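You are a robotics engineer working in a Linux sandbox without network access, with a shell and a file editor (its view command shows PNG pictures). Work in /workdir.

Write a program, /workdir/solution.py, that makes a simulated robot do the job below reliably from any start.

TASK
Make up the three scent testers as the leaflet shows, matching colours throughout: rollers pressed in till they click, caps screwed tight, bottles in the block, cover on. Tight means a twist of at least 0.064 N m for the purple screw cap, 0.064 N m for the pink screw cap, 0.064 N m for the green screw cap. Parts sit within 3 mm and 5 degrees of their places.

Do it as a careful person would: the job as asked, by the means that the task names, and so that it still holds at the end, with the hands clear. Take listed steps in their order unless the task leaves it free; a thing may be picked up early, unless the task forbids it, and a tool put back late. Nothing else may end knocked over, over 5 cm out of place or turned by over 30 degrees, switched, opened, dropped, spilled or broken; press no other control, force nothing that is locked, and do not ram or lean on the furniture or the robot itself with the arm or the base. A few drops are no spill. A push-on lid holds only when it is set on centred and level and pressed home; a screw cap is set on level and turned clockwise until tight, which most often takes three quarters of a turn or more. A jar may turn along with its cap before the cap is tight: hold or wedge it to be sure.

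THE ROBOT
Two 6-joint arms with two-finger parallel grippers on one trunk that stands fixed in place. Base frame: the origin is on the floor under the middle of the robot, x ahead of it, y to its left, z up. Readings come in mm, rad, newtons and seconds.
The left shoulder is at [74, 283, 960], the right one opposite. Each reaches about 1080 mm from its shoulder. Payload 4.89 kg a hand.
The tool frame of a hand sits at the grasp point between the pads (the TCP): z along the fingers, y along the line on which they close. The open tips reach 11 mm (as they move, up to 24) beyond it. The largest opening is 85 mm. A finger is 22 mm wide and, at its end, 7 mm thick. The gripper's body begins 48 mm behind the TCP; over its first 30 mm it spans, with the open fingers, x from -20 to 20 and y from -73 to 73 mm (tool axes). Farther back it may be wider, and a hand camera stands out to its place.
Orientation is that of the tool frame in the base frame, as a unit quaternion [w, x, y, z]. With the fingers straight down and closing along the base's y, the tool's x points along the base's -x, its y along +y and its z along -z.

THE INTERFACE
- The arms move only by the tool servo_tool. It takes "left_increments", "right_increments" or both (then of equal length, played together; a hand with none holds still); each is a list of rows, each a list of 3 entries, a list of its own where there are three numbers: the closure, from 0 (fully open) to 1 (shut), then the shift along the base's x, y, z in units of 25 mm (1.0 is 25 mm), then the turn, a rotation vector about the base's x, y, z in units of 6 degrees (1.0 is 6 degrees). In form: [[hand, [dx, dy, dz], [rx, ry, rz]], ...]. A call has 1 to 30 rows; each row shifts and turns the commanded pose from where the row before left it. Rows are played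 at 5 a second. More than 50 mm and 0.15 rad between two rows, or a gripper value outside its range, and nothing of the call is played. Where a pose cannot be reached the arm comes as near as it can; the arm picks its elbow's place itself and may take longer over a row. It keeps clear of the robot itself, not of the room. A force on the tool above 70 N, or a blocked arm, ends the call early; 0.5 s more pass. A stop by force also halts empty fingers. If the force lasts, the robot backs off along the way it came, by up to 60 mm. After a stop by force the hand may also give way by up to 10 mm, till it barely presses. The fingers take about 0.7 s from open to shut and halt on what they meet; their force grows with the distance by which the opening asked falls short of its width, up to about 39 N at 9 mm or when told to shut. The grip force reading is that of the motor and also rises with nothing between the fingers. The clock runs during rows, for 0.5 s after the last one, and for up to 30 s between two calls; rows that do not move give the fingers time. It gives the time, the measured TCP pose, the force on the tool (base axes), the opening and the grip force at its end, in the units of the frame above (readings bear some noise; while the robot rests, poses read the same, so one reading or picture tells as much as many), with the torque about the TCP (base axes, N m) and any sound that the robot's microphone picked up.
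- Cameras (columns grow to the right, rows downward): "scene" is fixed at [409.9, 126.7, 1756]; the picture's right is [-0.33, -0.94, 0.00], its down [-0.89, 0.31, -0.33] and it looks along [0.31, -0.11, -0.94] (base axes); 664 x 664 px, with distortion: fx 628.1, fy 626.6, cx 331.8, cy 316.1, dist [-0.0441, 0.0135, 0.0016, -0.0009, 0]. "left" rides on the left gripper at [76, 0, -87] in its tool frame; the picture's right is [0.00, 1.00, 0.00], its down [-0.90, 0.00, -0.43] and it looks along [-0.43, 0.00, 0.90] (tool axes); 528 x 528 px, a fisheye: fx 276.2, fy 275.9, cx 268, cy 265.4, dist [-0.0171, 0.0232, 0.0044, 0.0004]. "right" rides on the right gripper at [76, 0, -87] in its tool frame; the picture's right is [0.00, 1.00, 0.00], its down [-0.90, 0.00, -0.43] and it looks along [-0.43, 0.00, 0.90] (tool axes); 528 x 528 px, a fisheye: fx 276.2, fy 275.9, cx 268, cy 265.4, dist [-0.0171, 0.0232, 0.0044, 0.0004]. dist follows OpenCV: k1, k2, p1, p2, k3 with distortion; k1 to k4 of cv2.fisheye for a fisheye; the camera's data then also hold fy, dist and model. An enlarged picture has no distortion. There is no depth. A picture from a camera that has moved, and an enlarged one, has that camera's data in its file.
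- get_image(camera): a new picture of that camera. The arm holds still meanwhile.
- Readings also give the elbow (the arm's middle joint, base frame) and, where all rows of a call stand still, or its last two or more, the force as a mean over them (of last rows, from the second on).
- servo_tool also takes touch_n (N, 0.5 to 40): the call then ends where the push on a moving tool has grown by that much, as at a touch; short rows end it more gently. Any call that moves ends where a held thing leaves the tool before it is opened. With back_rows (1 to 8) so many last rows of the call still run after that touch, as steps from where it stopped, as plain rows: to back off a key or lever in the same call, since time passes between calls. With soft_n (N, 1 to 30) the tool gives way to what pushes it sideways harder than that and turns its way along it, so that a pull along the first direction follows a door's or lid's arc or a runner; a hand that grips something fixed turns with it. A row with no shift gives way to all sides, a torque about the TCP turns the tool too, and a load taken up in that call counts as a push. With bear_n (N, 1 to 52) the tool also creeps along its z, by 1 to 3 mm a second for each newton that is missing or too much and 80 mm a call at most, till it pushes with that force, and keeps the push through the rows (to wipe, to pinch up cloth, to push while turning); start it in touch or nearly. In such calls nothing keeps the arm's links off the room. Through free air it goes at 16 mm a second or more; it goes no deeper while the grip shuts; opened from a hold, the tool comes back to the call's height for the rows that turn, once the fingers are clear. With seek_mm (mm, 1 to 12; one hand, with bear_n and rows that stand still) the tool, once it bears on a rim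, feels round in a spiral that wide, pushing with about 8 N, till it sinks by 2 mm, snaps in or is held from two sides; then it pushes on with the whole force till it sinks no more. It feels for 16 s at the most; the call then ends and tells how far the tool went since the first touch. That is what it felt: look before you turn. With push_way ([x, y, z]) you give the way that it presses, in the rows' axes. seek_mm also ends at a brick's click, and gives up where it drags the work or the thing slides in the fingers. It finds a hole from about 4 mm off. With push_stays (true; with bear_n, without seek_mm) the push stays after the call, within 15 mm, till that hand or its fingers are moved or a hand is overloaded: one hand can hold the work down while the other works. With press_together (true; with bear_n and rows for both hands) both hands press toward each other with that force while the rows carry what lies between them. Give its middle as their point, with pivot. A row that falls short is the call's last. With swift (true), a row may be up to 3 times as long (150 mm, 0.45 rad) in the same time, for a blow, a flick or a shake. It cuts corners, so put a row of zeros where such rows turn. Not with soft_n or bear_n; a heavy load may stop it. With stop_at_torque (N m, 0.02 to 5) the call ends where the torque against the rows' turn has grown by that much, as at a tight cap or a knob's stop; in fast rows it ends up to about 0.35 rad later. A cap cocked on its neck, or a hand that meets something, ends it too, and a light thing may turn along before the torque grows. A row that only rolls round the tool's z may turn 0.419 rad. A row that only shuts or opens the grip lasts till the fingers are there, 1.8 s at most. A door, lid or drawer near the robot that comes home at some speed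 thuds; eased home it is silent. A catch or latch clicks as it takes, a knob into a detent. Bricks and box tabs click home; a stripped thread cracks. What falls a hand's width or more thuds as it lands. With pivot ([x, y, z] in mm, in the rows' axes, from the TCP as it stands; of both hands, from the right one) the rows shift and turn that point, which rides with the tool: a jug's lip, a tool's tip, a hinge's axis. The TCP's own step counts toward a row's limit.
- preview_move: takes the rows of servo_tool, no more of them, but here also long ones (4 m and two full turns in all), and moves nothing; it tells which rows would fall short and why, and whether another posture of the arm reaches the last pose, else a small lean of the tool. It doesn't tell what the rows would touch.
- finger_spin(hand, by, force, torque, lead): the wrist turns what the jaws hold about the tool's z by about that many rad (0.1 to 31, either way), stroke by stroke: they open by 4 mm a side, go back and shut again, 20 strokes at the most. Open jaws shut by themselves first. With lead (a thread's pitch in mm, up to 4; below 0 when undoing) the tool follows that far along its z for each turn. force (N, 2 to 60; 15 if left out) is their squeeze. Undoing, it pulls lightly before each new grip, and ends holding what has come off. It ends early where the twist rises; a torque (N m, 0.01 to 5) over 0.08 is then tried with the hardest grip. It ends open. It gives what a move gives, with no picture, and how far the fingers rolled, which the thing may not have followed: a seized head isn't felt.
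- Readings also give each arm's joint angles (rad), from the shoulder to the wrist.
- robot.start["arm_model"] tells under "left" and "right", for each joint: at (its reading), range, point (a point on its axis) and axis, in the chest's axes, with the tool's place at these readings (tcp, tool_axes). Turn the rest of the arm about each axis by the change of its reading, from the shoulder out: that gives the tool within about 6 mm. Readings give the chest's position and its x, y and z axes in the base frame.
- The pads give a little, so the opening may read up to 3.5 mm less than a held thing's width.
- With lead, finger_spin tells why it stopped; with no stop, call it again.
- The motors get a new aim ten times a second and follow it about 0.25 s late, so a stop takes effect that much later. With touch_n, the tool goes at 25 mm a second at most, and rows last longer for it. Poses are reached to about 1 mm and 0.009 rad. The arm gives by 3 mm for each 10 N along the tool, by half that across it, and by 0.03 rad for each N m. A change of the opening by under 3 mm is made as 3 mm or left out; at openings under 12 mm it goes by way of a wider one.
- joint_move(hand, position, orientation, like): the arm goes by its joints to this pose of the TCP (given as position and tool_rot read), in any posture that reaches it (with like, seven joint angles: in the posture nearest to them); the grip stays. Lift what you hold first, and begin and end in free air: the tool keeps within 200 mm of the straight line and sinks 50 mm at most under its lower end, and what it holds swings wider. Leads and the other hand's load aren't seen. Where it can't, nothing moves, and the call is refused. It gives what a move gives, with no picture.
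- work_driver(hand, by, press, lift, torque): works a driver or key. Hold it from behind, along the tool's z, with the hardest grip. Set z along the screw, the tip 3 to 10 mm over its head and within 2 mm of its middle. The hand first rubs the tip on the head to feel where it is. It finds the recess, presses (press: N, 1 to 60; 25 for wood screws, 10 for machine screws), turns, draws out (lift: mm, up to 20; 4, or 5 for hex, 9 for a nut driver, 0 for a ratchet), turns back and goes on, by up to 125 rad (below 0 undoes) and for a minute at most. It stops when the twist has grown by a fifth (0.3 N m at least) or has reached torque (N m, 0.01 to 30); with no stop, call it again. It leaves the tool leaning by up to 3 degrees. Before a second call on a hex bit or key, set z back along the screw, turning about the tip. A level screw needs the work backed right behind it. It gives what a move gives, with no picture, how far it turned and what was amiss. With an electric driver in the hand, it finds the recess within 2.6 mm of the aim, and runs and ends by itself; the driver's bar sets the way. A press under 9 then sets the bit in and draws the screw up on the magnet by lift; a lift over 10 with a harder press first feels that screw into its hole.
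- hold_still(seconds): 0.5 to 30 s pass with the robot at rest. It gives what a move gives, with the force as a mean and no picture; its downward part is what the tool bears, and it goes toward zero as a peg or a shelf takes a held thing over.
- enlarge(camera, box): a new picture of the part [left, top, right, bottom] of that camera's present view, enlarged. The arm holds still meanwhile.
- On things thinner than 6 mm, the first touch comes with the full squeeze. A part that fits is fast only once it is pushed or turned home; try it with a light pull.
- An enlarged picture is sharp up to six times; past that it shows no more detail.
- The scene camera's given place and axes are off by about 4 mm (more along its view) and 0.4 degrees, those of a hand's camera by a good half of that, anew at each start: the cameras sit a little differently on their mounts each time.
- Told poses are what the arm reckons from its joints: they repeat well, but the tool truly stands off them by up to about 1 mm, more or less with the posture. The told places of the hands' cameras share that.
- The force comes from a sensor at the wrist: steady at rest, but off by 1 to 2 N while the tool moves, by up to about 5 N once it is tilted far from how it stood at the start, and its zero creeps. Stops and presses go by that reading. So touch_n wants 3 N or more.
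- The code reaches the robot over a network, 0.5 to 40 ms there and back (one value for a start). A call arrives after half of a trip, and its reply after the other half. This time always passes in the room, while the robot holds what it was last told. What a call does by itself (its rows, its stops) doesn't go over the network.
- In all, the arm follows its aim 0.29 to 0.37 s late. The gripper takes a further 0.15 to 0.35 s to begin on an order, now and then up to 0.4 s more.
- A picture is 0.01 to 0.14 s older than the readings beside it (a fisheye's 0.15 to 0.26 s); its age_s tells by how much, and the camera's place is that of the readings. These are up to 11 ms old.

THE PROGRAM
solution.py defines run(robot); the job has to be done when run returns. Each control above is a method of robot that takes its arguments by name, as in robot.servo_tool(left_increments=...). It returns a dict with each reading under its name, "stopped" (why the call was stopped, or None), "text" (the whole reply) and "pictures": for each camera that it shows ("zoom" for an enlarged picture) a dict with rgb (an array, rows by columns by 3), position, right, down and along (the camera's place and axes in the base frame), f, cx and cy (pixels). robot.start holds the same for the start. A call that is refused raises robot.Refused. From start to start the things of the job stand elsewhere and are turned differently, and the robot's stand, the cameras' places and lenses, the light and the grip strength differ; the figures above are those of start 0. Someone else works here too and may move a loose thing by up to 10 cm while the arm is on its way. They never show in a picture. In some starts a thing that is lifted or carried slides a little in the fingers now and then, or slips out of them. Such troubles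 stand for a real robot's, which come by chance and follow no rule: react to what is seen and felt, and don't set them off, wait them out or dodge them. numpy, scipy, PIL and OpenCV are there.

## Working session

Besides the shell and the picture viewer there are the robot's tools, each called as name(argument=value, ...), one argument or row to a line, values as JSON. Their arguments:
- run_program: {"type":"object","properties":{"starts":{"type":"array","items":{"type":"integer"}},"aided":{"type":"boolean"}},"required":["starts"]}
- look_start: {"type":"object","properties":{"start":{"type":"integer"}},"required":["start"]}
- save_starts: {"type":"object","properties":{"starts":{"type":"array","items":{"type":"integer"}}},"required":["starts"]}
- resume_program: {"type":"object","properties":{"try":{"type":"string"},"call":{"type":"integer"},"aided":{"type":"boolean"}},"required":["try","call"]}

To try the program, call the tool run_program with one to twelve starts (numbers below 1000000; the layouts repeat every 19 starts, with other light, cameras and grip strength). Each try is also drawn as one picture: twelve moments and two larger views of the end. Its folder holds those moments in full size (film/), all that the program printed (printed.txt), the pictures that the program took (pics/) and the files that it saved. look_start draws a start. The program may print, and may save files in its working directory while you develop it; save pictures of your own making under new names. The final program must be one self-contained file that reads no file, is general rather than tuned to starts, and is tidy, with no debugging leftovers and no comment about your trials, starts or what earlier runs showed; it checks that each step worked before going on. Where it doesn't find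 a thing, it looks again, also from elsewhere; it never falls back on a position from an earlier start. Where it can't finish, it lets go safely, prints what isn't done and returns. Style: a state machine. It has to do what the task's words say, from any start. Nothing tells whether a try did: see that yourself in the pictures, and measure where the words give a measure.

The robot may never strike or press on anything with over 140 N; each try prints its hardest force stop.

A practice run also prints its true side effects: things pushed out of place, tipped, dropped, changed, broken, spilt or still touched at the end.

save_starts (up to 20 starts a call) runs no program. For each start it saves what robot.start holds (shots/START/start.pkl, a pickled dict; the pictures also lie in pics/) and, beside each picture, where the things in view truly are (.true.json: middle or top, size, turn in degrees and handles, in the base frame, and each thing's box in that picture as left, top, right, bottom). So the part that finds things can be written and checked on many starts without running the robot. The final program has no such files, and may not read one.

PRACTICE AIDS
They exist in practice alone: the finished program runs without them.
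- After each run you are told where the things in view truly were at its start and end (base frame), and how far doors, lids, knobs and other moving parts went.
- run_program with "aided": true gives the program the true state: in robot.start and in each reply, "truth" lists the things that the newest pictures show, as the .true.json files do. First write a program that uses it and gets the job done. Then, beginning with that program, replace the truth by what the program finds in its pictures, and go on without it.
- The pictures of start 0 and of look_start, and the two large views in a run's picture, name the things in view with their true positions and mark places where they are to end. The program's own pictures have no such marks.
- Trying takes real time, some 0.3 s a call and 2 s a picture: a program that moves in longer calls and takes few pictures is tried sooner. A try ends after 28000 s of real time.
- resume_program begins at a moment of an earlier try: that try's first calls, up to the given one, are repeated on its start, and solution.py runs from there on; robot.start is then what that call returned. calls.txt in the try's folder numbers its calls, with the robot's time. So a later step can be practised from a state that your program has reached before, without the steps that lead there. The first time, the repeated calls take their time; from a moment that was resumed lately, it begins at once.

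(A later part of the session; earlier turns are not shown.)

```bash
cd /workdir; cat src/d_arm.py src/e_planning.py
```

```text
# ---------------------------------------------------------------------------------------------- moving

STILL = (np.zeros(3), np.zeros(3))
STRIDE, STRIDE_ANGLE = 42.0, 0.14   # the most that one row shifts and turns


class Arm:
    """One arm with its hand and camera."""

    def __init__(self, robot, name):
        self.robot, self.name, self.side = robot, name, SIDES[name]
        self.home = Pose([480, 450 * self.side, 1050], tool(np.pi))
        self.mount, self.riders = CAMERA, []
        self.closure, self.steady, self.sounds = 0.0, True, []
        self.note(robot.start)

    @property
    def load(self):
        return self.riders[0] if self.riders else None

    def note(self, reply):
        axes = Rotation.from_quat(np.roll(reply[f"{self.name}_tool_rot"], -1)).as_matrix()
        self.pose = Pose(reply[f"{self.name}_position"], axes)
        self.width = reply[f"{self.name}_grip_width"]
        self.force = np.array(reply[f"{self.name}_force"])
        self.twist = reply[f"{self.name}_ft_torque"][2]
        if reply.get("heard"):
            self.sounds.append(str(reply["heard"]))

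    def balls(self):
        hand = self.pose.at(np.vstack([box(*np.linspace(*limits, 3).T) for limits in hand_boxes(int(self.width))]))
        return np.vstack([link_balls(posture(self.side, self.pose).joints), np.insert(hand, 3, 6, axis=1)])

    def held(self):
        """The balls of what the hand holds, in tool axes."""
        balls = np.vstack([np.zeros((0, 4)), *(part.balls() for load in self.riders for part in load.group())])
        return np.column_stack([self.pose.local(balls[:, :3]), balls[:, 3]])

    def play(self, steps, **options):
        """Run steps (shift, turn); gives why they were stopped, or None. A load that got away is trouble."""
        rows = [[self.closure, (shift / 25).tolist(), (angle / (6 * DEG)).tolist()] for shift, angle in steps]
        self.steady = len(steps) > 1 and steps[-1] is steps[-2] is STILL
        for first in range(0, len(rows), 30):
            reply = self.robot.servo_tool(**{f"{self.name}_increments": rows[first:first + 30]}, **options)
            self.note(reply)
            load = self.load
            if load and self.width < load.grip.width / 2:
                load.put(None)
                raise Trouble(f"the {load} slipped out of the fingers")
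            if reply["stopped"]:
                self.steady = False
                return reply["stopped"]
        return None

    def steps(self, poses, stride=STRIDE):
        steps = []
        for before, after in zip([self.pose, *poses], poses):
            shift, angle = after.p - before.p, turn_between(before.R, after.R)
            count = int(max(np.linalg.norm(shift) / stride, np.linalg.norm(angle) / STRIDE_ANGLE)) + 1
            steps += [(shift / count, angle / count)] * count
        return steps

    def follow(self, poses):
        """Pass through poses in free air and come to rest."""
        stopped = self.play(self.steps(poses) + [STILL, STILL])
        if stopped:
            raise Trouble(f"the {self.name} arm was {stopped}")
        self.check_arrival(poses[-1])

    def check_arrival(self, goal):
        if np.linalg.norm(goal.p - self.pose.p) + 100 * np.linalg.norm(turn_between(self.pose.R, goal.R)) > 12:
            raise Trouble(f"the {self.name} arm fell short")

    def feel(self, goal, stride=3.0, touch=4.0):
        """Go straight to a pose unless something is touched; tells whether it was."""
        touched = bool(self.play(self.steps([goal], stride), touch_n=touch))
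        if not touched:
            self.check_arrival(goal)
        return touched

    def approach(self, goal):
        """Like feel, but slowing down and making up for its errors toward the end."""
        way = unit(goal.p - self.pose.p)
        for short, stride in ((10.4, 5.5), (5.2, 3.2), (0, 3.2)):
            if (goal.p - self.pose.p) @ way > short + 2 and self.feel(goal.moved(-short * way), stride):
                return True
        return False

    def bear(self, force, **options):
        """Push straight down."""
        return self.play([STILL] * 6, bear_n=force, **options)

    def open_to(self, width):
        self.closure = 1 - width / OPEN
        self.play([STILL])

    def picture(self, window):
        if not self.steady:
            self.play([STILL, STILL])
        return self.robot.enlarge(camera=self.name, box=[int(edge) for edge in window])["pictures"]["zoom"]

    def view(self, window):
        """An enlarged picture of a window of the camera's view, in which the hand itself is disregarded."""
        picture = self.picture(window)
        axes = Rotation.from_matrix(np.column_stack([picture[key] for key in ("right", "down", "along")])).as_matrix()
        hand = Pose(self.pose.p, axes @ CAMERA.R.T)
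        view = View(picture, hand @ self.mount)
        for corners in hand_corners(round(self.width))[:9]:
            view.hide(hand.at(corners))
        return view

    def look(self, point, radius):
        """A view of what lies within a radius of a point."""
        x, y, z = (self.pose @ self.mount).local(point)
        half = np.clip(FISHEYE_F * np.arctan(radius / np.linalg.norm([x, y, z])), 44, 170)
        centre = FISHEYE_CENTRE + FISHEYE_F * np.arctan2(np.hypot(x, y), z) * unit([x, y])
        centre = np.clip(centre, half, FISHEYE_SIZE - half)
        return self.view([*(centre - half), *(centre + half)])


# ---------------------------------------------------------------------------------------------- planning

HOVER = 45.0   # how far before a grip the hand stops to look
LIFT = 32.0    # how far it rises straight up from a grip or a release
STROKE_STEP, TWIST = 7.5 * DEG, 90 * DEG   # a screwing stroke's step, and the length of a tightening stroke

Seat = namedtuple("Seat", "base offset depth")   # where a part goes, and how far it sinks to get there
Plan = namedtuple("Plan", "score arm thing lean spin seat")


def seat_pose(seat):
    return seat.base.pose @ seat.offset if seat.base else seat.offset


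def spun(pose, spin):
    return pose @ Pose(R=turn(spin * UP))


def spins(kind, pose, lean):
    """The turns about a part's own axis that leave it as it is and that suit a grip with this lean."""
    if kind in ("block", "cover", "rack"):
        return [0, np.pi]
    if abs(pose.R[2, 2]) < 0.5:
        return [np.pi * (lean < 0)]
    return np.arange(0, 360, 8) * DEG


@lru_cache(maxsize=None)
def grip_pose(kind, grip, lean):
    """The tool's pose in a part's frame. At a strong lean the fingers end just short of the bench under a lying part."""
    axes, reach = tool(0, lean * DEG), tip_reach(grip.width)
    tips, past = box((-11, 11), (0,), (reach,)), 11.0
    for _ in range(3):
        pose = Pose((past - reach) * axes[:, 2], axes)
        pose = pose.moved(UP * (grip.low - pose.at(tips)[:, 2].min()))
        if abs(lean) > 40:
            lying = spun(lying_pose(kind, (0, 0), 0), np.pi * (lean < 0)) @ pose
            past = min(past + (lying.at(tips)[:, 2].min() - BENCH - 0.7) / -lying.R[2, 2], 11)
    return pose


class Clearance:
    """The room that an arm has among the bench, the things on it but some, and further balls."""

    def __init__(self, world, arm, apart=(), *further):
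        self.side, self.edge = arm.side, world.edge
        apart = [*apart, *(arm.load.group() if arm.load else ())]
        self.balls = np.vstack([world.backdrop, *further,
                                *(thing.balls() for thing in world.things if thing.pose and thing not in apart)])

    def over_bench(self, points):
        return np.hypot(np.maximum(self.edge - points[:, 0], 0), np.maximum(points[:, 2] - BENCH, 0))

    def between(self, balls):
        return (cdist(balls[:, :3], self.balls[:, :3]) - balls[:, 3:] - self.balls[:, 3]).min()

    def gap(self, pose, width, load=None):
        """The least distance of arm, hand and load (balls in tool axes) from anything; -inf if out of reach."""
        arm = posture(self.side, pose)
        if arm.slack < -2.5 or abs(arm.roll) > ROLL_LIMIT or not SLANT_LIMITS[0] < arm.slant < SLANT_LIMITS[1]:
            return -np.inf
        rounds = link_balls(arm.joints)
        if load is not None:
            rounds = np.vstack([rounds, np.column_stack([pose.at(load[:, :3]), load[:, 3]])])
        boxes, corners = hand_boxes(int(width)), hand_corners(int(width))
        near = self.balls[np.linalg.norm(self.balls[:, :3] - pose.backed(55).p, axis=1) < 160]
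        local = pose.local(near[:, :3])[:, None]
        outside = np.maximum(np.maximum(boxes[:, 0] - local, local - boxes[:, 1]), 0)
        return min(self.between(rounds), (self.over_bench(rounds) - rounds[:, 3]).min(),
                   (np.linalg.norm(outside, axis=2) - near[:, 3:]).min(initial=99),
                   self.over_bench(pose.at(corners[4:].reshape(-1, 3))).min() - 4)

    def score(self, poses, width):
        """How good a series of tool poses is: by the room round them, the reach to spare and the wrist's ease."""
        least = 10.0
        for pose in poses:
            least = min(least, self.gap(pose, width))
            if least < 1:
                return -np.inf
        arms = [posture(self.side, pose) for pose in poses]
        slack, roll = min(arm.slack for arm in arms), max(abs(arm.roll) for arm in arms)
        return -np.inf if slack < 0 or roll > ROLL_LIMIT - 0.05 else least + min(slack, 30) / 10 - 0.3 * roll ** 2


class World:
    """What is known of the bench and the things on it."""

    def __init__(self):
        self.edge, self.leaflet, self.backdrop = 400.0, None, np.array([[2000, 0, 0, 0]])
        self.block, self.cover, self.rack = Thing("block"), Thing("cover"), Thing("rack")
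        self.bottles, self.rollers, self.caps = ({colour: Thing(kind, colour) for colour in COLOURS}
                                                 for kind in ("bottle", "roller", "cap"))
        self.things = [self.block, self.cover, self.rack,
                       *self.bottles.values(), *self.rollers.values(), *self.caps.values()]

    def set_limits(self, edge, leaflet):
        """Take the leaflet's face, and a wall before the clutter behind it, as things to keep away from."""
        across, up = np.meshgrid(np.linspace(-0.5, 0.5, 18) * LEAFLET_WIDTH, np.linspace(0, 1, 14))
        face = np.column_stack([4 + 89 * up.ravel(), across.ravel(), 239 * up.ravel(), np.full(up.size, 14)])
        wall = np.insert(box((190,), np.arange(-800, 801, 50), np.arange(20, 221, 50)), 3, 40, axis=1)
        self.edge, self.leaflet, self.backdrop = edge, leaflet, np.vstack([face, wall])
        self.backdrop[:, :3] = leaflet.at(self.backdrop[:, :3])

    def in_bounds(self, points):
        """Whether points lie over the part of the bench that is worked on."""
        local = self.leaflet.local(points)
        return (points[..., 0] > self.edge - 5) & (local[..., 0] < np.where(abs(local[..., 1]) < 230, 0, 110))

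    def seat(self, thing):
        if thing.kind == "bottle":
            return Seat(self.block, Pose([HOLES[COLOURS.index(thing.colour)], 0, HOLE_FLOOR]), SUNK["bottle"])
        if thing.kind == "cover":
            return Seat(self.block, Pose(UP * COVER_SEAT), 70.0)
        return Seat(self.bottles[thing.colour], Pose(UP * CAP_REST), 7.0 if thing.kind == "roller" else 22.5)

    @contextmanager
    def assembled(self, apart=None, only=None):
        """In thought, seat all bottles, rollers and caps but one; or only one."""
        with in_thought(self.things):
            for thing in self.things:
                if thing.colour and thing.base is None and thing is not apart and only in (None, thing):
                    thing.put(seat_pose(self.seat(thing)), self.seat(thing).base)
            yield

    def is_free(self, thing, pose, margin):
        """Whether a loose thing would have room at a pose."""
        others = np.vstack([self.backdrop, *(other.balls() for other in self.things
                                             if other.pose and other not in thing.group())])
        balls = np.column_stack([pose.at(thing.shape.bulk[:, :3]), thing.shape.bulk[:, 3]])
        return (balls[:, 0].min() > self.edge + 20 and self.in_bounds(balls[:, :3]).all()
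                and (cdist(balls[:, :3], others[:, :3]) - balls[:, 3:] - others[:, 3]).min() > margin)

    def best_pick(self, arm, thing, lean):
        """Score and spin of the best way for an arm to take a thing at a lean."""
        room = Clearance(self, arm, [thing] if thing is self.block else thing.group())
        grip = grip_pose(thing.kind, thing.grip, lean)

        def score(spin):
            pose = spun(thing.pose, spin) @ grip
            ease = room.score([pose, pose.backed(HOVER), pose.backed(HOVER / 3), pose.moved(LIFT * UP)], thing.grip.opening)
            sight = np.linspace(pose.backed(HOVER).at(CAMERA.p), thing.middle, 14)[:-2]
            return ease - 5 * (ease > -np.inf and room.between(np.insert(sight, 3, 12, axis=1)) < 0)

        return max((score(spin), spin) for spin in spins(thing.kind, thing.pose, lean))

    def best_placing(self, arm, thing, lean, seat):
        """Score and spin of the best way for an arm to put a thing, held at a lean, on a seat."""
        target = [] if seat.base in (None, self.block) else seat.base.group()
        room, grip = Clearance(self, arm, thing.group() + target), grip_pose(thing.kind, thing.grip, lean)

        def score(spin):
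            pose = spun(seat_pose(seat), spin) @ grip
            return room.score([pose, pose.moved(UP * max(seat.depth + 12, LIFT))], thing.grip.width + 8)

        return max((score(spin), spin) for spin in spins(thing.kind, seat_pose(seat), lean))

    def picks(self, arms, thing, makeshift=False):
        """The ways to take a thing as it is now, as plans without a seat."""
        leans = thing.grip.lying + thing.grip.makeshift * makeshift if thing.lying else thing.grip.standing
        ways = [(arm, lean, *self.best_pick(arm, thing, lean), rank)
                for arm in arms for rank, lean in enumerate(leans)]
        return [Plan(score - 1.5 * rank, arm, thing, lean, spin, None)
                for arm, lean, score, spin, rank in ways if score > -np.inf]

    def plans(self, picks, seat, placing):
        """Those picks that can be completed on a seat; placing(arm, lean) gives the score of that."""
        plans = [pick._replace(score=pick.score + placing(pick.arm, pick.lean), seat=seat) for pick in picks]
        return [plan for plan in plans if plan.score > -np.inf]

    def placer(self, thing, seat):
        return lru_cache(maxsize=None)(lambda arm, lean: self.best_placing(arm, thing, lean, seat)[0])

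    def direct_plans(self, arms, thing):
        seat = self.seat(thing)
        return self.plans(self.picks(arms, thing), seat, self.placer(thing, seat))

    def rests(self, thing, near):
        """Free poses in which a thing could wait on the bench, those near a place first."""
        spots = box(np.arange(self.edge + 50, self.leaflet.p[0] - 40, 35), np.arange(-385, 386, 35), (0,))
        for spot in sorted(spots, key=lambda spot: np.linalg.norm((spot - near)[:2])):
            if thing.colour is None:
                poses = [upright(spot, yaw) for yaw in np.arange(0, 180, 45) * DEG]
            else:
                poses = resting_poses(thing.kind, spot)[0]
            if self.is_free(thing, upright(spot), 28):
                yield from (pose for pose in poses if self.is_free(thing, pose, 18))

    def relay_plans(self, arms, thing):
        """Plans that set a thing down where it can then be taken straight to its seat."""
        picks, seat = self.picks(arms, thing, makeshift=True), self.seat(thing)
        with self.assembled(thing, only=seat.base):
            placing, found = self.placer(thing, seat), []
            placings = [placing(arm, lean) for arm in arms for lean in thing.grip.lying + thing.grip.standing]
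        if not picks or max(placings) == -np.inf:
            return []
        for pose in itertools.islice(self.rests(thing, [self.edge + 110, self.block.pose.p[1] / 2, 0]), 240):
            rest = Seat(None, pose, 0)
            first = self.plans(picks, rest, self.placer(thing, rest))
            with self.assembled(thing):
                thing.put(pose)
                second = first and self.plans(self.picks(arms, thing), seat, placing)
            if second:
                found += [plan._replace(score=plan.score + max(then.score for then in second)) for plan in first]
            if len({id(plan.seat) for plan in found}) > 8:
                break
        return found

    def stroke(self, arm, bottle, cap_height):
        """The longest clockwise series of tool poses in which an arm can turn a bottle's cap from above."""
        room, grip = Clearance(self, arm, bottle.group()), GRIPS["tester"]
        place = bottle.pose.at(grip_pose("bottle", grip, 0).p + UP * (cap_height - CAP_HOME))
        poses = [Pose(place, tool(azimuth)) for azimuth in np.arange(0, 2 * np.pi - 0.01, STROKE_STEP)]
        poses.sort(key=lambda pose: posture(arm.side, pose).roll)
        best, first = [], None
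        for index, pose in enumerate(poses):
            if room.gap(pose, grip.width) < 1:
                first = None
            elif room.score([pose, pose.backed(HOVER)], grip.opening) > -np.inf:
                first = index if first is None else first
                best = max(best, poses[first:index + 1], key=len)
        return best

    def station(self, arm, helper, bottle):
        """Where an arm can twist a tester's cap while the helper holds the body: the helper's pose and the twist's ends."""
        rooms = [Clearance(self, each, bottle.group()) for each in (arm, helper)]
        top, side = grip_pose("bottle", GRIPS["tester"], 0), grip_pose("bottle", GRIPS["body"], GRIPS["body"].standing[0])
        spots = box(np.arange(self.edge + 70, self.leaflet.p[0] - 60, 40), np.arange(-200, 201, 40), (785, 815, 850, 885))
        for spot in sorted(spots, key=lambda spot: np.linalg.norm((spot - bottle.pose.p)[:2]) + 3 * spot[2]):
            if rooms[0].between(bottle.shape.bulk + [*spot, 0]) < 18:
                continue
            for azimuth in np.arange(90, 151, 15) * DEG * -helper.side:
                foot = upright(spot, azimuth, spot[2])
                hold, ends = foot @ side, [spun(foot, spin) @ top for spin in (TWIST / 2, -TWIST / 2)]
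                if (rooms[1].score([hold, hold.backed(35), hold.backed(70)], GRIPS["body"].opening) > 10
                        and rooms[0].score([*ends, foot @ top], GRIPS["tester"].opening) > 10):
                    return hold, ends
        return None

    def pressing(self, arms, thing):
        """The arm and the tool axes that suit best to press on the top of a seated part with shut fingers."""
        place = thing.pose.at(UP * (thing.shape.size[2] + tip_reach(0)))
        rooms = {arm: Clearance(self, arm, [thing]) for arm in arms}
        options = [(arm, Pose(place, tool(azimuth))) for arm in arms for azimuth in np.arange(0, 360, 20) * DEG]
        arm, pose = max(options, key=lambda way: rooms[way[0]].score([way[1].moved(12 * UP)], 0))
        return arm, pose.R

    def vantage(self, arm, goal):
        """A tool pose over a goal at the block and turned as it is, from which the camera sees the block well."""
        room, held = Clearance(self, arm), arm.held()
        lowest = goal.at(np.vstack([held[:, :3] - held[:, 3:] * goal.R[2], [0, 0, tip_reach(arm.width)]]))[:, 2].min()
        rise = max(part.corners()[:, 2].max() for part in self.block.group()) + 14 - lowest
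        marks = self.block.pose.at(box((-64, -42, -21, 0, 21, 42, 64), (STRIP_Y, 0, -STRIP_Y), (BLOCK_TOP + 5,)))
        frame = upright(goal.p, bearing(goal.R[:, 1]), goal.p[2] + max(rise, 0))
        shifts = box(*[np.arange(-120, 121, 30)] * 2, (0, 30, 70))
        options = [(Pose(frame.at(shift), goal.R), np.linalg.norm(shift) / 400) for shift in shifts]
        options.sort(key=lambda option: option[1] - in_sight(option[0], arm.width, held, marks).mean())
        return next((pose for pose, _ in options if room.gap(pose, arm.width, held) > 12), Pose(frame.p, goal.R))

    def rehearse(self, arms, least=-np.inf):
        """The loose parts in the order in which they go in best, and the score of the hardest of these steps."""
        def ease(thing):
            leans = thing.grip.standing if thing.kind in ("bottle", "cover") else thing.grip.lying
            return max(self.best_placing(arm, thing, lean, self.seat(thing))[0] - rank
                       for arm in arms for rank, lean in enumerate(leans))

        stages = [[thing for thing in parts if thing.base is None]
                  for parts in (self.bottles.values(), self.rollers.values(), self.caps.values(), [self.cover])]
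        places = {thing: thing.pose for stage in stages for thing in stage}
        order, worst = [], np.inf
        with self.assembled():
            if not all(any(len(self.stroke(arm, bottle, CAP_REST)) * STROKE_STEP > np.pi for arm in arms)
                       for bottle in self.bottles.values()):
                worst = -np.inf
            for stage in reversed(stages):
                while stage and worst >= least:
                    scores = [ease(thing) for thing in stage]
                    order.insert(0, stage.pop(np.argmax(scores)))
                    order[0].put(places[order[0]])
                    worst = min(worst, max(scores))
        return order, worst

    def boxed_in(self, arms, thing):
        """Whether a loose part will be out of the hands' reach once the testers stand in the block."""
        with self.assembled(thing):
            return not self.picks(arms, thing, makeshift=True)

    def shift_plans(self, arms, thing, works):
        """Plans that move a thing as little as it takes for works() to hold."""
        picks = self.picks(arms, thing, makeshift=True)
        distances = (18, 30) if thing is self.rack else (20, 32, 43, 75, 110)
        yaws = (0, 14, -14, 26, -26) if thing is self.block else (0,)
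        for far, yaw, way in itertools.product(distances, yaws, (180, 135, 225, 90, 270, 45, 315, 0)) if picks else ():
            rest = Seat(None, Pose(thing.pose.p + far * heading(way * DEG), turn(yaw * DEG * UP) @ thing.pose.R), 0)
            plans = self.is_free(thing, rest.offset, 10) and self.plans(picks, rest, self.placer(thing, rest))
            with in_thought([thing]):
                thing.put(rest.offset)
                if plans and works():
                    return plans
        return []

    def room_plans(self, arms, thing):
        """Plans that shift a neighbour which keeps the hands from taking a thing."""
        for other in self.things:
            if other is not thing and other.base is None and other.pose and np.linalg.norm(other.middle - thing.middle) < 190:
                with in_thought([other]):
                    other.put(None)
                    helps = self.picks(arms, thing, makeshift=True)
                plans = helps and self.shift_plans(arms, other, lambda: self.picks(arms, thing, makeshift=True))
                if plans:
                    return plans
        return []

    def route(self, arm, goal, *further):
        """Tool poses that lead clear of everything from where an arm is to a goal: up, across and down.

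        A load is carried as low as may be; an empty hand passes over anything that may stand on the bench."""
        room, held = Clearance(self, arm, (), *further), arm.held()
        start, end = coordinates(arm.side, arm.pose), coordinates(arm.side, goal)
        snug = [min(room.gap(pose, arm.width, held) - 1.5, 3) for pose in (arm.pose, goal)]
        low = (0, 810, 835, 860) if arm.load or np.linalg.norm((end - start)[:2]) < 60 else ()
        for back, height in itertools.product((0, 50, 110, 220), (*low, 885, 915, 950, 1000, 1060)):
            up, over = start.copy(), end.copy()
            up[2], over[2] = max(start[2], height), max(end[2], height)
            via = (up + over) / 2 - [back, 0, 0, 0, 0, 0]
            if abs(start[5] - end[5]) > 0.6:
                flatter, steeper = sorted((start, end), key=lambda numbers: abs(numbers[5]))
                via[3:] = steeper[3], 0, flatter[5]
            poses, corners = [], [start, up, via, over, end]
            for a, b, margin in zip(corners, corners[1:], (snug[0], 12, 12, snug[1])):
                count = int(np.ceil(max(np.linalg.norm(b[:3] - a[:3]) / 38, np.linalg.norm(b[3:] - a[3:]) / 0.135)))
                leg = [within_reach(arm.side, numbers) for numbers in np.linspace(a, b, 2 * count + 1)[1:]]
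                if any(room.gap(pose, arm.width, held) < margin for pose in leg):
                    break
                poses += leg[1::2] + leg[-1:] * (b is not via or back > 0)
            else:
                return poses or [goal]
        raise Trouble(f"the {arm.name} arm finds no way")
```

```bash
cd /workdir; cat src/f_job.py
```

```text
# ---------------------------------------------------------------------------------------------- the job

WIDE = (118, 20, 418, 320)                                      # the window of a hand's camera that looks straight down
FINGER_WINDOWS = (110, 280, 230, 400), (310, 280, 430, 400)
LOOKOUT_HEIGHT = 1020.0
# how far past the bench's edge the camera stands, the azimuth of its side of the hand, and its places along the bench
SEARCH_ROUNDS = ((150, 90, (190, 420)), (110, 180, (130, 390)), (230, 110, (60, 290, 520)), (20, 180, (0, 230, 460)))
THREAD_ANGLE = 620 * DEG    # enough to run a cap down its thread
TIGHT = 0.064               # N m
PROBES = [far * heading(angle * DEG) for far, angles in ((0, [0]), (1.3, [0, 180, 60, 240, 120, 300]), (2.6, range(30, 360, 60)))
          for angle in angles]   # where to try, round the place where a seat is seen
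ENTERED = {"bottle": 12.0, "roller": 3.5, "cap": 10.0, "cover": 12.3}   # a part this near its seat is past the rim
SETBACKS = 20               # how many are put up with


class Job:
    """The state machine. A state does one step, checks it and gives the next state; a failed check raises Trouble."""

    def __init__(self, robot):
        self.world, self.arms = World(), [Arm(robot, name) for name in SIDES]
        self.missing = set(self.world.things)   # to be looked for
        self.fast = set()                       # rollers clicked in, caps run down, bottles tightened, cover pressed
        self.plan, self.origin, self.order = None, None, []
        self.setbacks, self.surprises, self.failed_ways = 0, Counter(), Counter()

    # ------------------------------------------------------------------ what the states share

    @property
    def holder(self):
        return next((arm for arm in self.arms if arm.load), None)

    def other(self, arm):
        return self.arms[arm is self.arms[0]]

    def travel(self, arm, goal):
        arm.follow(self.world.route(arm, goal, self.other(arm).balls()))

    def park(self, arm):
        if np.linalg.norm(arm.pose.p - arm.home.p) > 30:
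            self.travel(arm, arm.home)

    def move(self, arm, goal):
        """Bring an arm to a pose through free air, with the other one out of its way."""
        self.park(self.other(arm))
        self.travel(arm, goal)

    def look(self, arm, place, radius, apart=()):
        """A close view of a place, without the known things that stand before it."""
        view = arm.look(place, radius)
        for thing in set(self.world.things) - {*self.missing, *apart}:
            if thing.pose and np.linalg.norm(thing.middle - view.camera.p) < np.linalg.norm(place - view.camera.p):
                view.hide(thing.corners())
        return view

    def sight_block(self, arm, goal):
        """Go near a goal at the block and see exactly where the block stands."""
        block = self.world.block
        self.move(arm, self.world.vantage(arm, goal))
        if not trace_block(self.look(arm, block.middle + 15 * UP, 85, block.group()), block):
            raise Trouble("the block is not where it was")

    def sight_loose(self, arm, thing):
        """See exactly where a thing lies on the bench under the hand."""
        before, view = thing.pose, self.look(arm, thing.middle, 0.6 * max(thing.shape.size) + 15, thing.group())
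        if thing.kind == "cover":
            pose, share = trace_cover(view, before, np.array([4, 4, 0, 0, 0, 0.06]))
            found = share > 0.7
            thing.put(pose)
        elif thing.kind == "rack":
            found = self.find_box(view, thing, thing.middle, 100)
        else:
            found = identify(view, [thing], thing.middle, thing.lying == (thing.kind == "bottle"))
        if not found:
            raise Trouble(f"the {thing} is not where it was")
        if thing.kind == "cap":
            if thing.pose.R[:, 2] @ before.R[:, 2] < 0:
                turn_over(thing)
            orient_cap(view, thing)

    def grasp(self, arm, goal, grip, name):
        """Go round something with the open fingers and shut them on it."""
        if arm.approach(goal) and np.linalg.norm(arm.pose.p - goal.p) > 3:
            raise Trouble(f"the fingers met something on their way to the {name}")
        arm.open_to(0)
        if abs(arm.width - grip.width) > 1.5 + 0.06 * grip.width:
            width = arm.width
            arm.open_to(grip.opening)
            raise Trouble(f"the fingers shut to {width:.0f} mm on the {name}")

    def lower(self, arm, goal, depth):
        """Lower the load till it stands; if it lands on the rim of its seat, lift it and try a little to the side."""
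        thing = arm.load
        touched = arm.approach(goal.moved(UP * (depth + 2)))
        for aside in PROBES if depth else PROBES[:1]:
            if touched:
                clear = arm.pose.moved(UP * min(6, depth))
                arm.play(arm.steps([clear], 3) + [((goal.p + aside - clear.p) * [1, 1, 0], np.zeros(3))])
            touched = arm.feel(goal.moved(aside - 6 * UP), 2.6, 6)
            if not touched:
                break
            if arm.pose.p[2] < goal.p[2] + (ENTERED[thing.kind] if depth else 10):
                return
        raise Trouble(f"the {thing} did not come to stand at its place")

    def let_go(self, arm, seat):
        thing = arm.load
        thing.put(seat_pose(seat), seat.base)
        arm.open_to(max(arm.width, thing.grip.width) + 8)
        arm.follow([arm.pose.moved(UP * max(seat.depth + 12, LIFT))])

    # ------------------------------------------------------------------ finding things

    def survey(self):
        """Find the bench's edge and the leaflet from above."""
        views, x = [], 825 - 30 * (self.setbacks % 4)
        for arm in self.arms:
            arm.follow([arm.pose.lifted_to(LOOKOUT_HEIGHT)])
        for arm, y in itertools.product(self.arms, (390, 130)):
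            self.move(arm, Pose([x, y * arm.side, LOOKOUT_HEIGHT], tool(np.pi)))
            views.append(arm.view(WIDE))
        limits = find_limits(views)
        if not limits:
            raise Trouble("the bench's edge and the leaflet are not seen")
        self.world.set_limits(*limits)
        return self.calibrate

    def calibrate(self):
        """Learn how each camera sits on its hand, from the open fingers seen against the bench."""
        for arm in reversed(self.arms):
            best = 0.0
            for y in (400, 300, 500, 200):
                self.move(arm, Pose([self.world.edge + 10, y * arm.side, 950], tool(np.pi)))
                mount, share = camera_mount([arm.picture(window) for window in FINGER_WINDOWS])
                if share > max(best, 0.7):
                    arm.mount, best = mount, share
                if best >= 0.9:
                    break
        return self.choose

    def search(self):
        """Look over the bench from one place after another till nothing is missing."""
        world, self.order = self.world, []
        for number, (depth, azimuth, places) in enumerate(SEARCH_ROUNDS):
            for arm, y in itertools.product(self.arms, places):
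                if self.missing:
                    axes = tool(azimuth * DEG * arm.side)
                    place = [world.edge + depth, (y + 15 * (self.setbacks % 3)) * arm.side, LOOKOUT_HEIGHT]
                    self.move(arm, within_reach(arm.side, coordinates(arm.side, Pose(place - CAMERA.p[0] * axes[:, 0], axes))))
                    self.scan(arm, tumbled=number > 0)
            self.missing.discard(world.rack)
            if not self.missing:
                return self.choose
        raise Trouble("not found: " + ", ".join(sorted(map(str, self.missing))))

    def find_box(self, view, thing, near, half):
        """Put the cover or the rack in place by its outline; tells whether it was seen."""
        def allowed(points):
            local = abs(self.world.block.pose.local(points))
            fitting = cv2.remap(cv2.blur(view.looks[look], (25, 25)), np.float32(view.project(points)), None, cv2.INTER_LINEAR)
            return self.world.in_bounds(points) & ((local[..., 0] > 85) | (local[..., 1] > 45)) & (fitting > 0)

        look, image = ("bench", view.warmth) if thing.kind == "cover" else ("wood", -view.looks["wood"])
        pose, contrast = find_rectangle(view, image, thing.kind, near, half, allowed)
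        if contrast > 0.76:
            thing.put(pose)
        return contrast > 0.76

    def scan(self, arm, tumbled):
        """Look for the missing things in a wide view, and closely at each likely place."""
        world, block, view = self.world, self.world.block, arm.view(WIDE)
        for guess in block_guesses(view):
            if block in self.missing and world.in_bounds(guess.p):
                close = self.look(arm, guess.p + 30 * UP, 100, block.group())
                block.put(guess)
                settle(close, block, 0.12)
                if trace_block(close, block):
                    self.missing.remove(block)
        if block in self.missing:
            return
        for thing in self.missing & {world.cover, world.rack}:
            if self.find_box(view, thing, view.on_level(view.centre, BENCH), 250):
                self.missing.remove(thing)
        for colour in COLOURS:
            kin = [thing for thing in world.things if thing.colour == colour and thing.base is None]
            for pixel in view.blobs(colour, 8):
                place = view.on_level(pixel, BENCH + 12)
                for thing in set(world.things) - {world.cover, world.rack, *self.missing}:
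                    if thing.pose:
                        view.hide(thing.corners())
                if self.missing.intersection(kin) and world.in_bounds(place) and view.shows(place):
                    close = self.look(arm, place, 45)
                    found = identify(close, kin, place, tumbled)
                    self.missing.discard(found)
                    if found and found.kind == "cap":
                        orient_cap(close, found)

    # ------------------------------------------------------------------ deciding

    def choose(self):
        """Decide what comes next."""
        world = self.world
        if world.leaflet is None:
            return self.survey
        if self.holder:
            if self.missing:
                return self.set_aside
            loose_cap = self.holder.load.grip is GRIPS["tester"] and self.holder.load not in self.fast
            return self.tighten if loose_cap and self.plan.lean == 0 else self.deliver
        if self.missing:
            return self.search
        for thing in world.things:
            if thing.base and thing not in self.fast:
                if thing.kind != "bottle":
                    return partial(self.screw if thing.kind == "cap" else self.press, thing)
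                if thing.grip is GRIPS["tester"]:
                    return self.adopt([plan for plan in world.direct_plans(self.arms, thing)
                                       if world.station(plan.arm, self.other(plan.arm), thing)], thing)
        if world.cover.base:
            return self.finish
        return self.next_part if self.order else self.arrange

    def adopt(self, plans, thing):
        if not plans:
            raise Trouble(f"there is no way to handle the {thing}")
        self.plan = max(plans, key=lambda plan: plan.score - 3 * self.failed_ways[plan[1:4]])
        return self.fetch

    def arrange(self):
        """Settle the order of the parts; first shift the block, if the hands would not get at it where it stands."""
        world = self.world
        order, worst = world.rehearse(self.arms)
        plans = worst < 4 and world.shift_plans(self.arms, world.block, lambda: world.rehearse(self.arms, 5)[1] >= 5)
        if plans:
            return self.adopt(plans, world.block)
        self.order = order
        return self.next_part

    def next_part(self):
        """Plan to bring the next part to its seat, by way of another place or after making room if need be."""
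        world, loose = self.world, [thing for thing in self.order if thing.base is None]
        for thing in loose:
            plans = thing.kind in ("roller", "cap") and world.boxed_in(self.arms, thing) and world.relay_plans(self.arms, thing)
            if plans:
                return self.adopt(plans, thing)
        for thing in (thing for thing in loose if thing.kind == loose[0].kind):
            for planner in (world.direct_plans, world.relay_plans, world.room_plans):
                plans = planner(self.arms, thing)
                if plans:
                    return self.adopt(plans, thing)
        return self.adopt([], loose[0])

    # ------------------------------------------------------------------ handling

    def fetch(self):
        """Take up the part of the plan, after a last look at it."""
        _, arm, thing, lean, spin, _ = self.plan
        grip = grip_pose(thing.kind, thing.grip, lean)
        planned = spun(thing.pose, spin) @ grip
        arm.open_to(thing.grip.opening)
        if thing in self.world.block.group():
            self.sight_block(arm, planned)
            self.move(arm, (spun(thing.pose, spin) @ grip).backed(HOVER))
        else:
            self.move(arm, planned.backed(HOVER))
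            self.sight_loose(arm, thing)
        goal = spun(thing.pose, spin) @ grip
        if np.linalg.norm(goal.p - planned.p) > 7 or np.linalg.norm(turn_between(planned.R, goal.R)) > 12 * DEG:
            self.surprises[thing] += 1
            if self.surprises[thing] % 4 == 0:
                raise Trouble(f"the {thing} keeps lying otherwise than thought")
            return self.choose
        arm.follow([goal.backed(HOVER - 4)])
        self.grasp(arm, goal, thing.grip, thing)
        self.origin, rise = thing.pose.p, self.world.seat(thing).depth + 12 if thing.base else LIFT
        thing.put(Pose(arm.pose.at(arm.pose.local(goal.p) * [1, 0, 1]), arm.pose.R) @ grip.inverse(), arm)
        arm.follow([arm.pose.moved(rise * UP)])
        return self.choose

    def deliver(self):
        """Put the load on its seat."""
        world, (_, arm, thing, lean, _, seat) = self.world, self.plan
        score, spin = world.best_placing(arm, thing, lean, seat)
        if score == -np.inf:
            raise Trouble(f"the place for the {thing} is out of reach")
        if seat.base:
            self.sight_block(arm, spun(seat_pose(seat), spin) @ thing.offset.inverse())
        if seat.base and thing is world.cover:
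            pose, share = trace_cover(arm.look(thing.pose.at([0, 0, 78]), 110), thing.pose, np.array([1, 0, 3, 0, 0.02, 0]))
            thing.put(pose if share > 0.6 else thing.pose, arm)
        goal = spun(seat_pose(seat), spin) @ thing.offset.inverse()
        self.move(arm, goal.moved(UP * (seat.depth + 14)))
        self.lower(arm, goal, seat.depth)
        if seat.base and thing is world.cover:
            arm.feel(arm.pose.moved(-18 * UP), 2.6, 22)
        self.let_go(arm, seat)
        return self.choose

    def set_aside(self):
        """Plan to put the load on a free place of the bench, near where it came from."""
        _, arm, thing, lean, _, _ = self.plan
        for pose in self.world.rests(thing, self.origin + 40 * heading(2.4 * self.setbacks)):
            if self.world.best_placing(arm, thing, lean, Seat(None, pose, 0))[0] > 0:
                self.plan = self.plan._replace(seat=Seat(None, pose, 0))
                return self.deliver
        raise Trouble(f"there is no place for the {thing}")

    def press(self, thing):
        """Press a roller in till it clicks, or the cover home, with the tips of the shut fingers."""
        arm, axes = self.world.pressing(self.arms, thing)
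        tips, roller = UP * (thing.shape.size[2] + tip_reach(0)), thing.kind == "roller"
        arm.open_to(0)
        if roller:
            self.sight_block(arm, Pose(thing.pose.at(tips), axes))
        goal = Pose(thing.pose.at(tips), axes)
        self.move(arm, goal.moved(20 * UP))
        arm.sounds.clear()
        if not arm.approach(goal.moved(-6 * UP)):
            thing.put(None)
            raise Trouble(f"the {thing} is not on its seat")
        for force in (30, 50) if roller else (48,):
            if not arm.sounds:
                arm.bear(force)
        home = arm.sounds if roller else arm.pose.p[2] < goal.p[2] + 1.5
        arm.play(arm.steps([arm.pose.moved(LIFT * UP)], 12))
        arm.follow([goal.moved(LIFT * UP)])
        if not home:
            raise Trouble(f"the {thing} did not go home")
        self.fast.add(thing)
        if roller:
            thing.put(thing.base.pose.moved(ROLLER_SEAT * UP), thing.base)
        return self.choose

    def screw(self, cap):
        """Run a cap down its thread, stroke by stroke, as far as it goes before the bottle turns along."""
        world, bottle, grip = self.world, cap.base, GRIPS["tester"]
        arm = max(self.arms, key=lambda arm: len(world.stroke(arm, bottle, CAP_REST)))
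        turned = 0.0
        arm.open_to(grip.opening)
        while turned < THREAD_ANGLE:
            poses = world.stroke(arm, bottle, cap.offset.p[2])
            if len(poses) < 6:
                raise Trouble(f"there is no room to turn the {cap}")
            if not turned:
                self.sight_block(arm, poses[0])
                poses = world.stroke(arm, bottle, cap.offset.p[2])
            self.move(arm, poses[0].backed(30))
            self.grasp(arm, poses[0], grip, cap)
            height, count = arm.pose.p[2], len(poses) - 1
            stopped = arm.play([(np.zeros(3), -UP * STROKE_STEP * count / (count // 2))] * (count // 2) + [STILL], bear_n=4)
            level = np.clip(cap.offset.p[2] + arm.pose.p[2] - height, CAP_HOME, CAP_REST)
            cap.put(bottle.pose.moved(level * UP), bottle)
            turned += count * STROKE_STEP
            arm.open_to(grip.opening)
            arm.follow([arm.pose.backed(30)])
            if stopped:
                raise Trouble(f"the {cap} could not be turned: {stopped}")
        if cap.offset.p[2] > CAP_REST - 2:
            raise Trouble(f"the {cap} did not take the thread")
        self.fast.add(cap)
        bottle.grip = grip
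        return self.choose

    def tighten(self):
        """Twist the cap of the tester in the hand tight, while the other hand holds its bottle."""
        arm, bottle = self.plan.arm, self.plan.thing
        helper, body = self.other(arm), GRIPS["body"]
        station = self.world.station(arm, helper, bottle)
        if not station:
            raise Trouble(f"there is no room to hold the {bottle}")
        hold, (start, end) = station
        self.move(arm, start)
        helper.open_to(body.opening)
        self.travel(helper, hold.backed(70))
        try:
            self.grasp(helper, hold, body, bottle)
            for _ in range(6):
                if self.twist(arm, end):
                    self.fast.add(bottle)
                    return self.choose
                arm.open_to(bottle.grip.opening)
                arm.follow([Pose(arm.pose.p, start.R)])
                arm.open_to(0)
            raise Trouble(f"the cap of the {bottle} does not get tight")
        finally:
            arm.open_to(0)
            helper.open_to(body.opening)
            helper.follow([hold.backed(70)])

    def twist(self, arm, end):
        """Turn clockwise toward a pose till the cap resists well beyond what counts as tight; tells whether it did."""
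        arm.play([STILL] * 3)
        slack, twists = arm.twist, [0.0]
        while turn_between(arm.pose.R, end.R)[2] < -3 * DEG:
            arm.play([(np.zeros(3), -UP * (2.2 if max(twists) > 0.03 else 6) * DEG), STILL, STILL])
            twists.append(arm.twist - slack)
            if twists[-1] > 3 * TIGHT or sum(twist > 1.5 * TIGHT for twist in twists) > 11:
                return True
        return False

    # ------------------------------------------------------------------ ending

    def recover(self):
        """After trouble: draw the hands clear and doubt the places of all that lies loose."""
        world = self.world
        if self.plan:
            self.failed_ways[self.plan[1:4]] += 1
        for arm in self.arms:
            if not arm.load and arm.width > 3 and arm.closure == 1:
                arm.open_to(min(arm.width + 8, OPEN))
            if arm.pose.p[2] < 900:
                arm.play(arm.steps([arm.pose.moved(UP * (35 + 50 * (arm.load is world.cover)))], 5), touch_n=15)
        if not world.cover.base or self.holder:
            self.missing.update(thing for thing in world.things if thing.base is None)
        return self.choose

    def finish(self):
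        for arm in self.arms:
            self.park(arm)

    def give_up(self):
        """Set down what is held and leave the hands clear."""
        if self.holder:
            self.set_aside()()
        return self.finish

    def undone(self):
        return [str(thing) for thing in self.world.things
                if thing.kind not in ("block", "rack") and not (isinstance(thing.base, Thing) and thing in self.fast)]


def run(robot):
    job = Job(robot)
    state = job.survey
    while state:
        try:
            state = state()
        except (Trouble, robot.Refused) as trouble:
            print("Trouble:", trouble)
            job.setbacks += 1
            state = job.recover if job.setbacks < SETBACKS else job.give_up if job.setbacks < SETBACKS + 3 else None
    print("Not done: " + ", ".join(job.undone()) if job.undone() else "The three testers are made up.")
```

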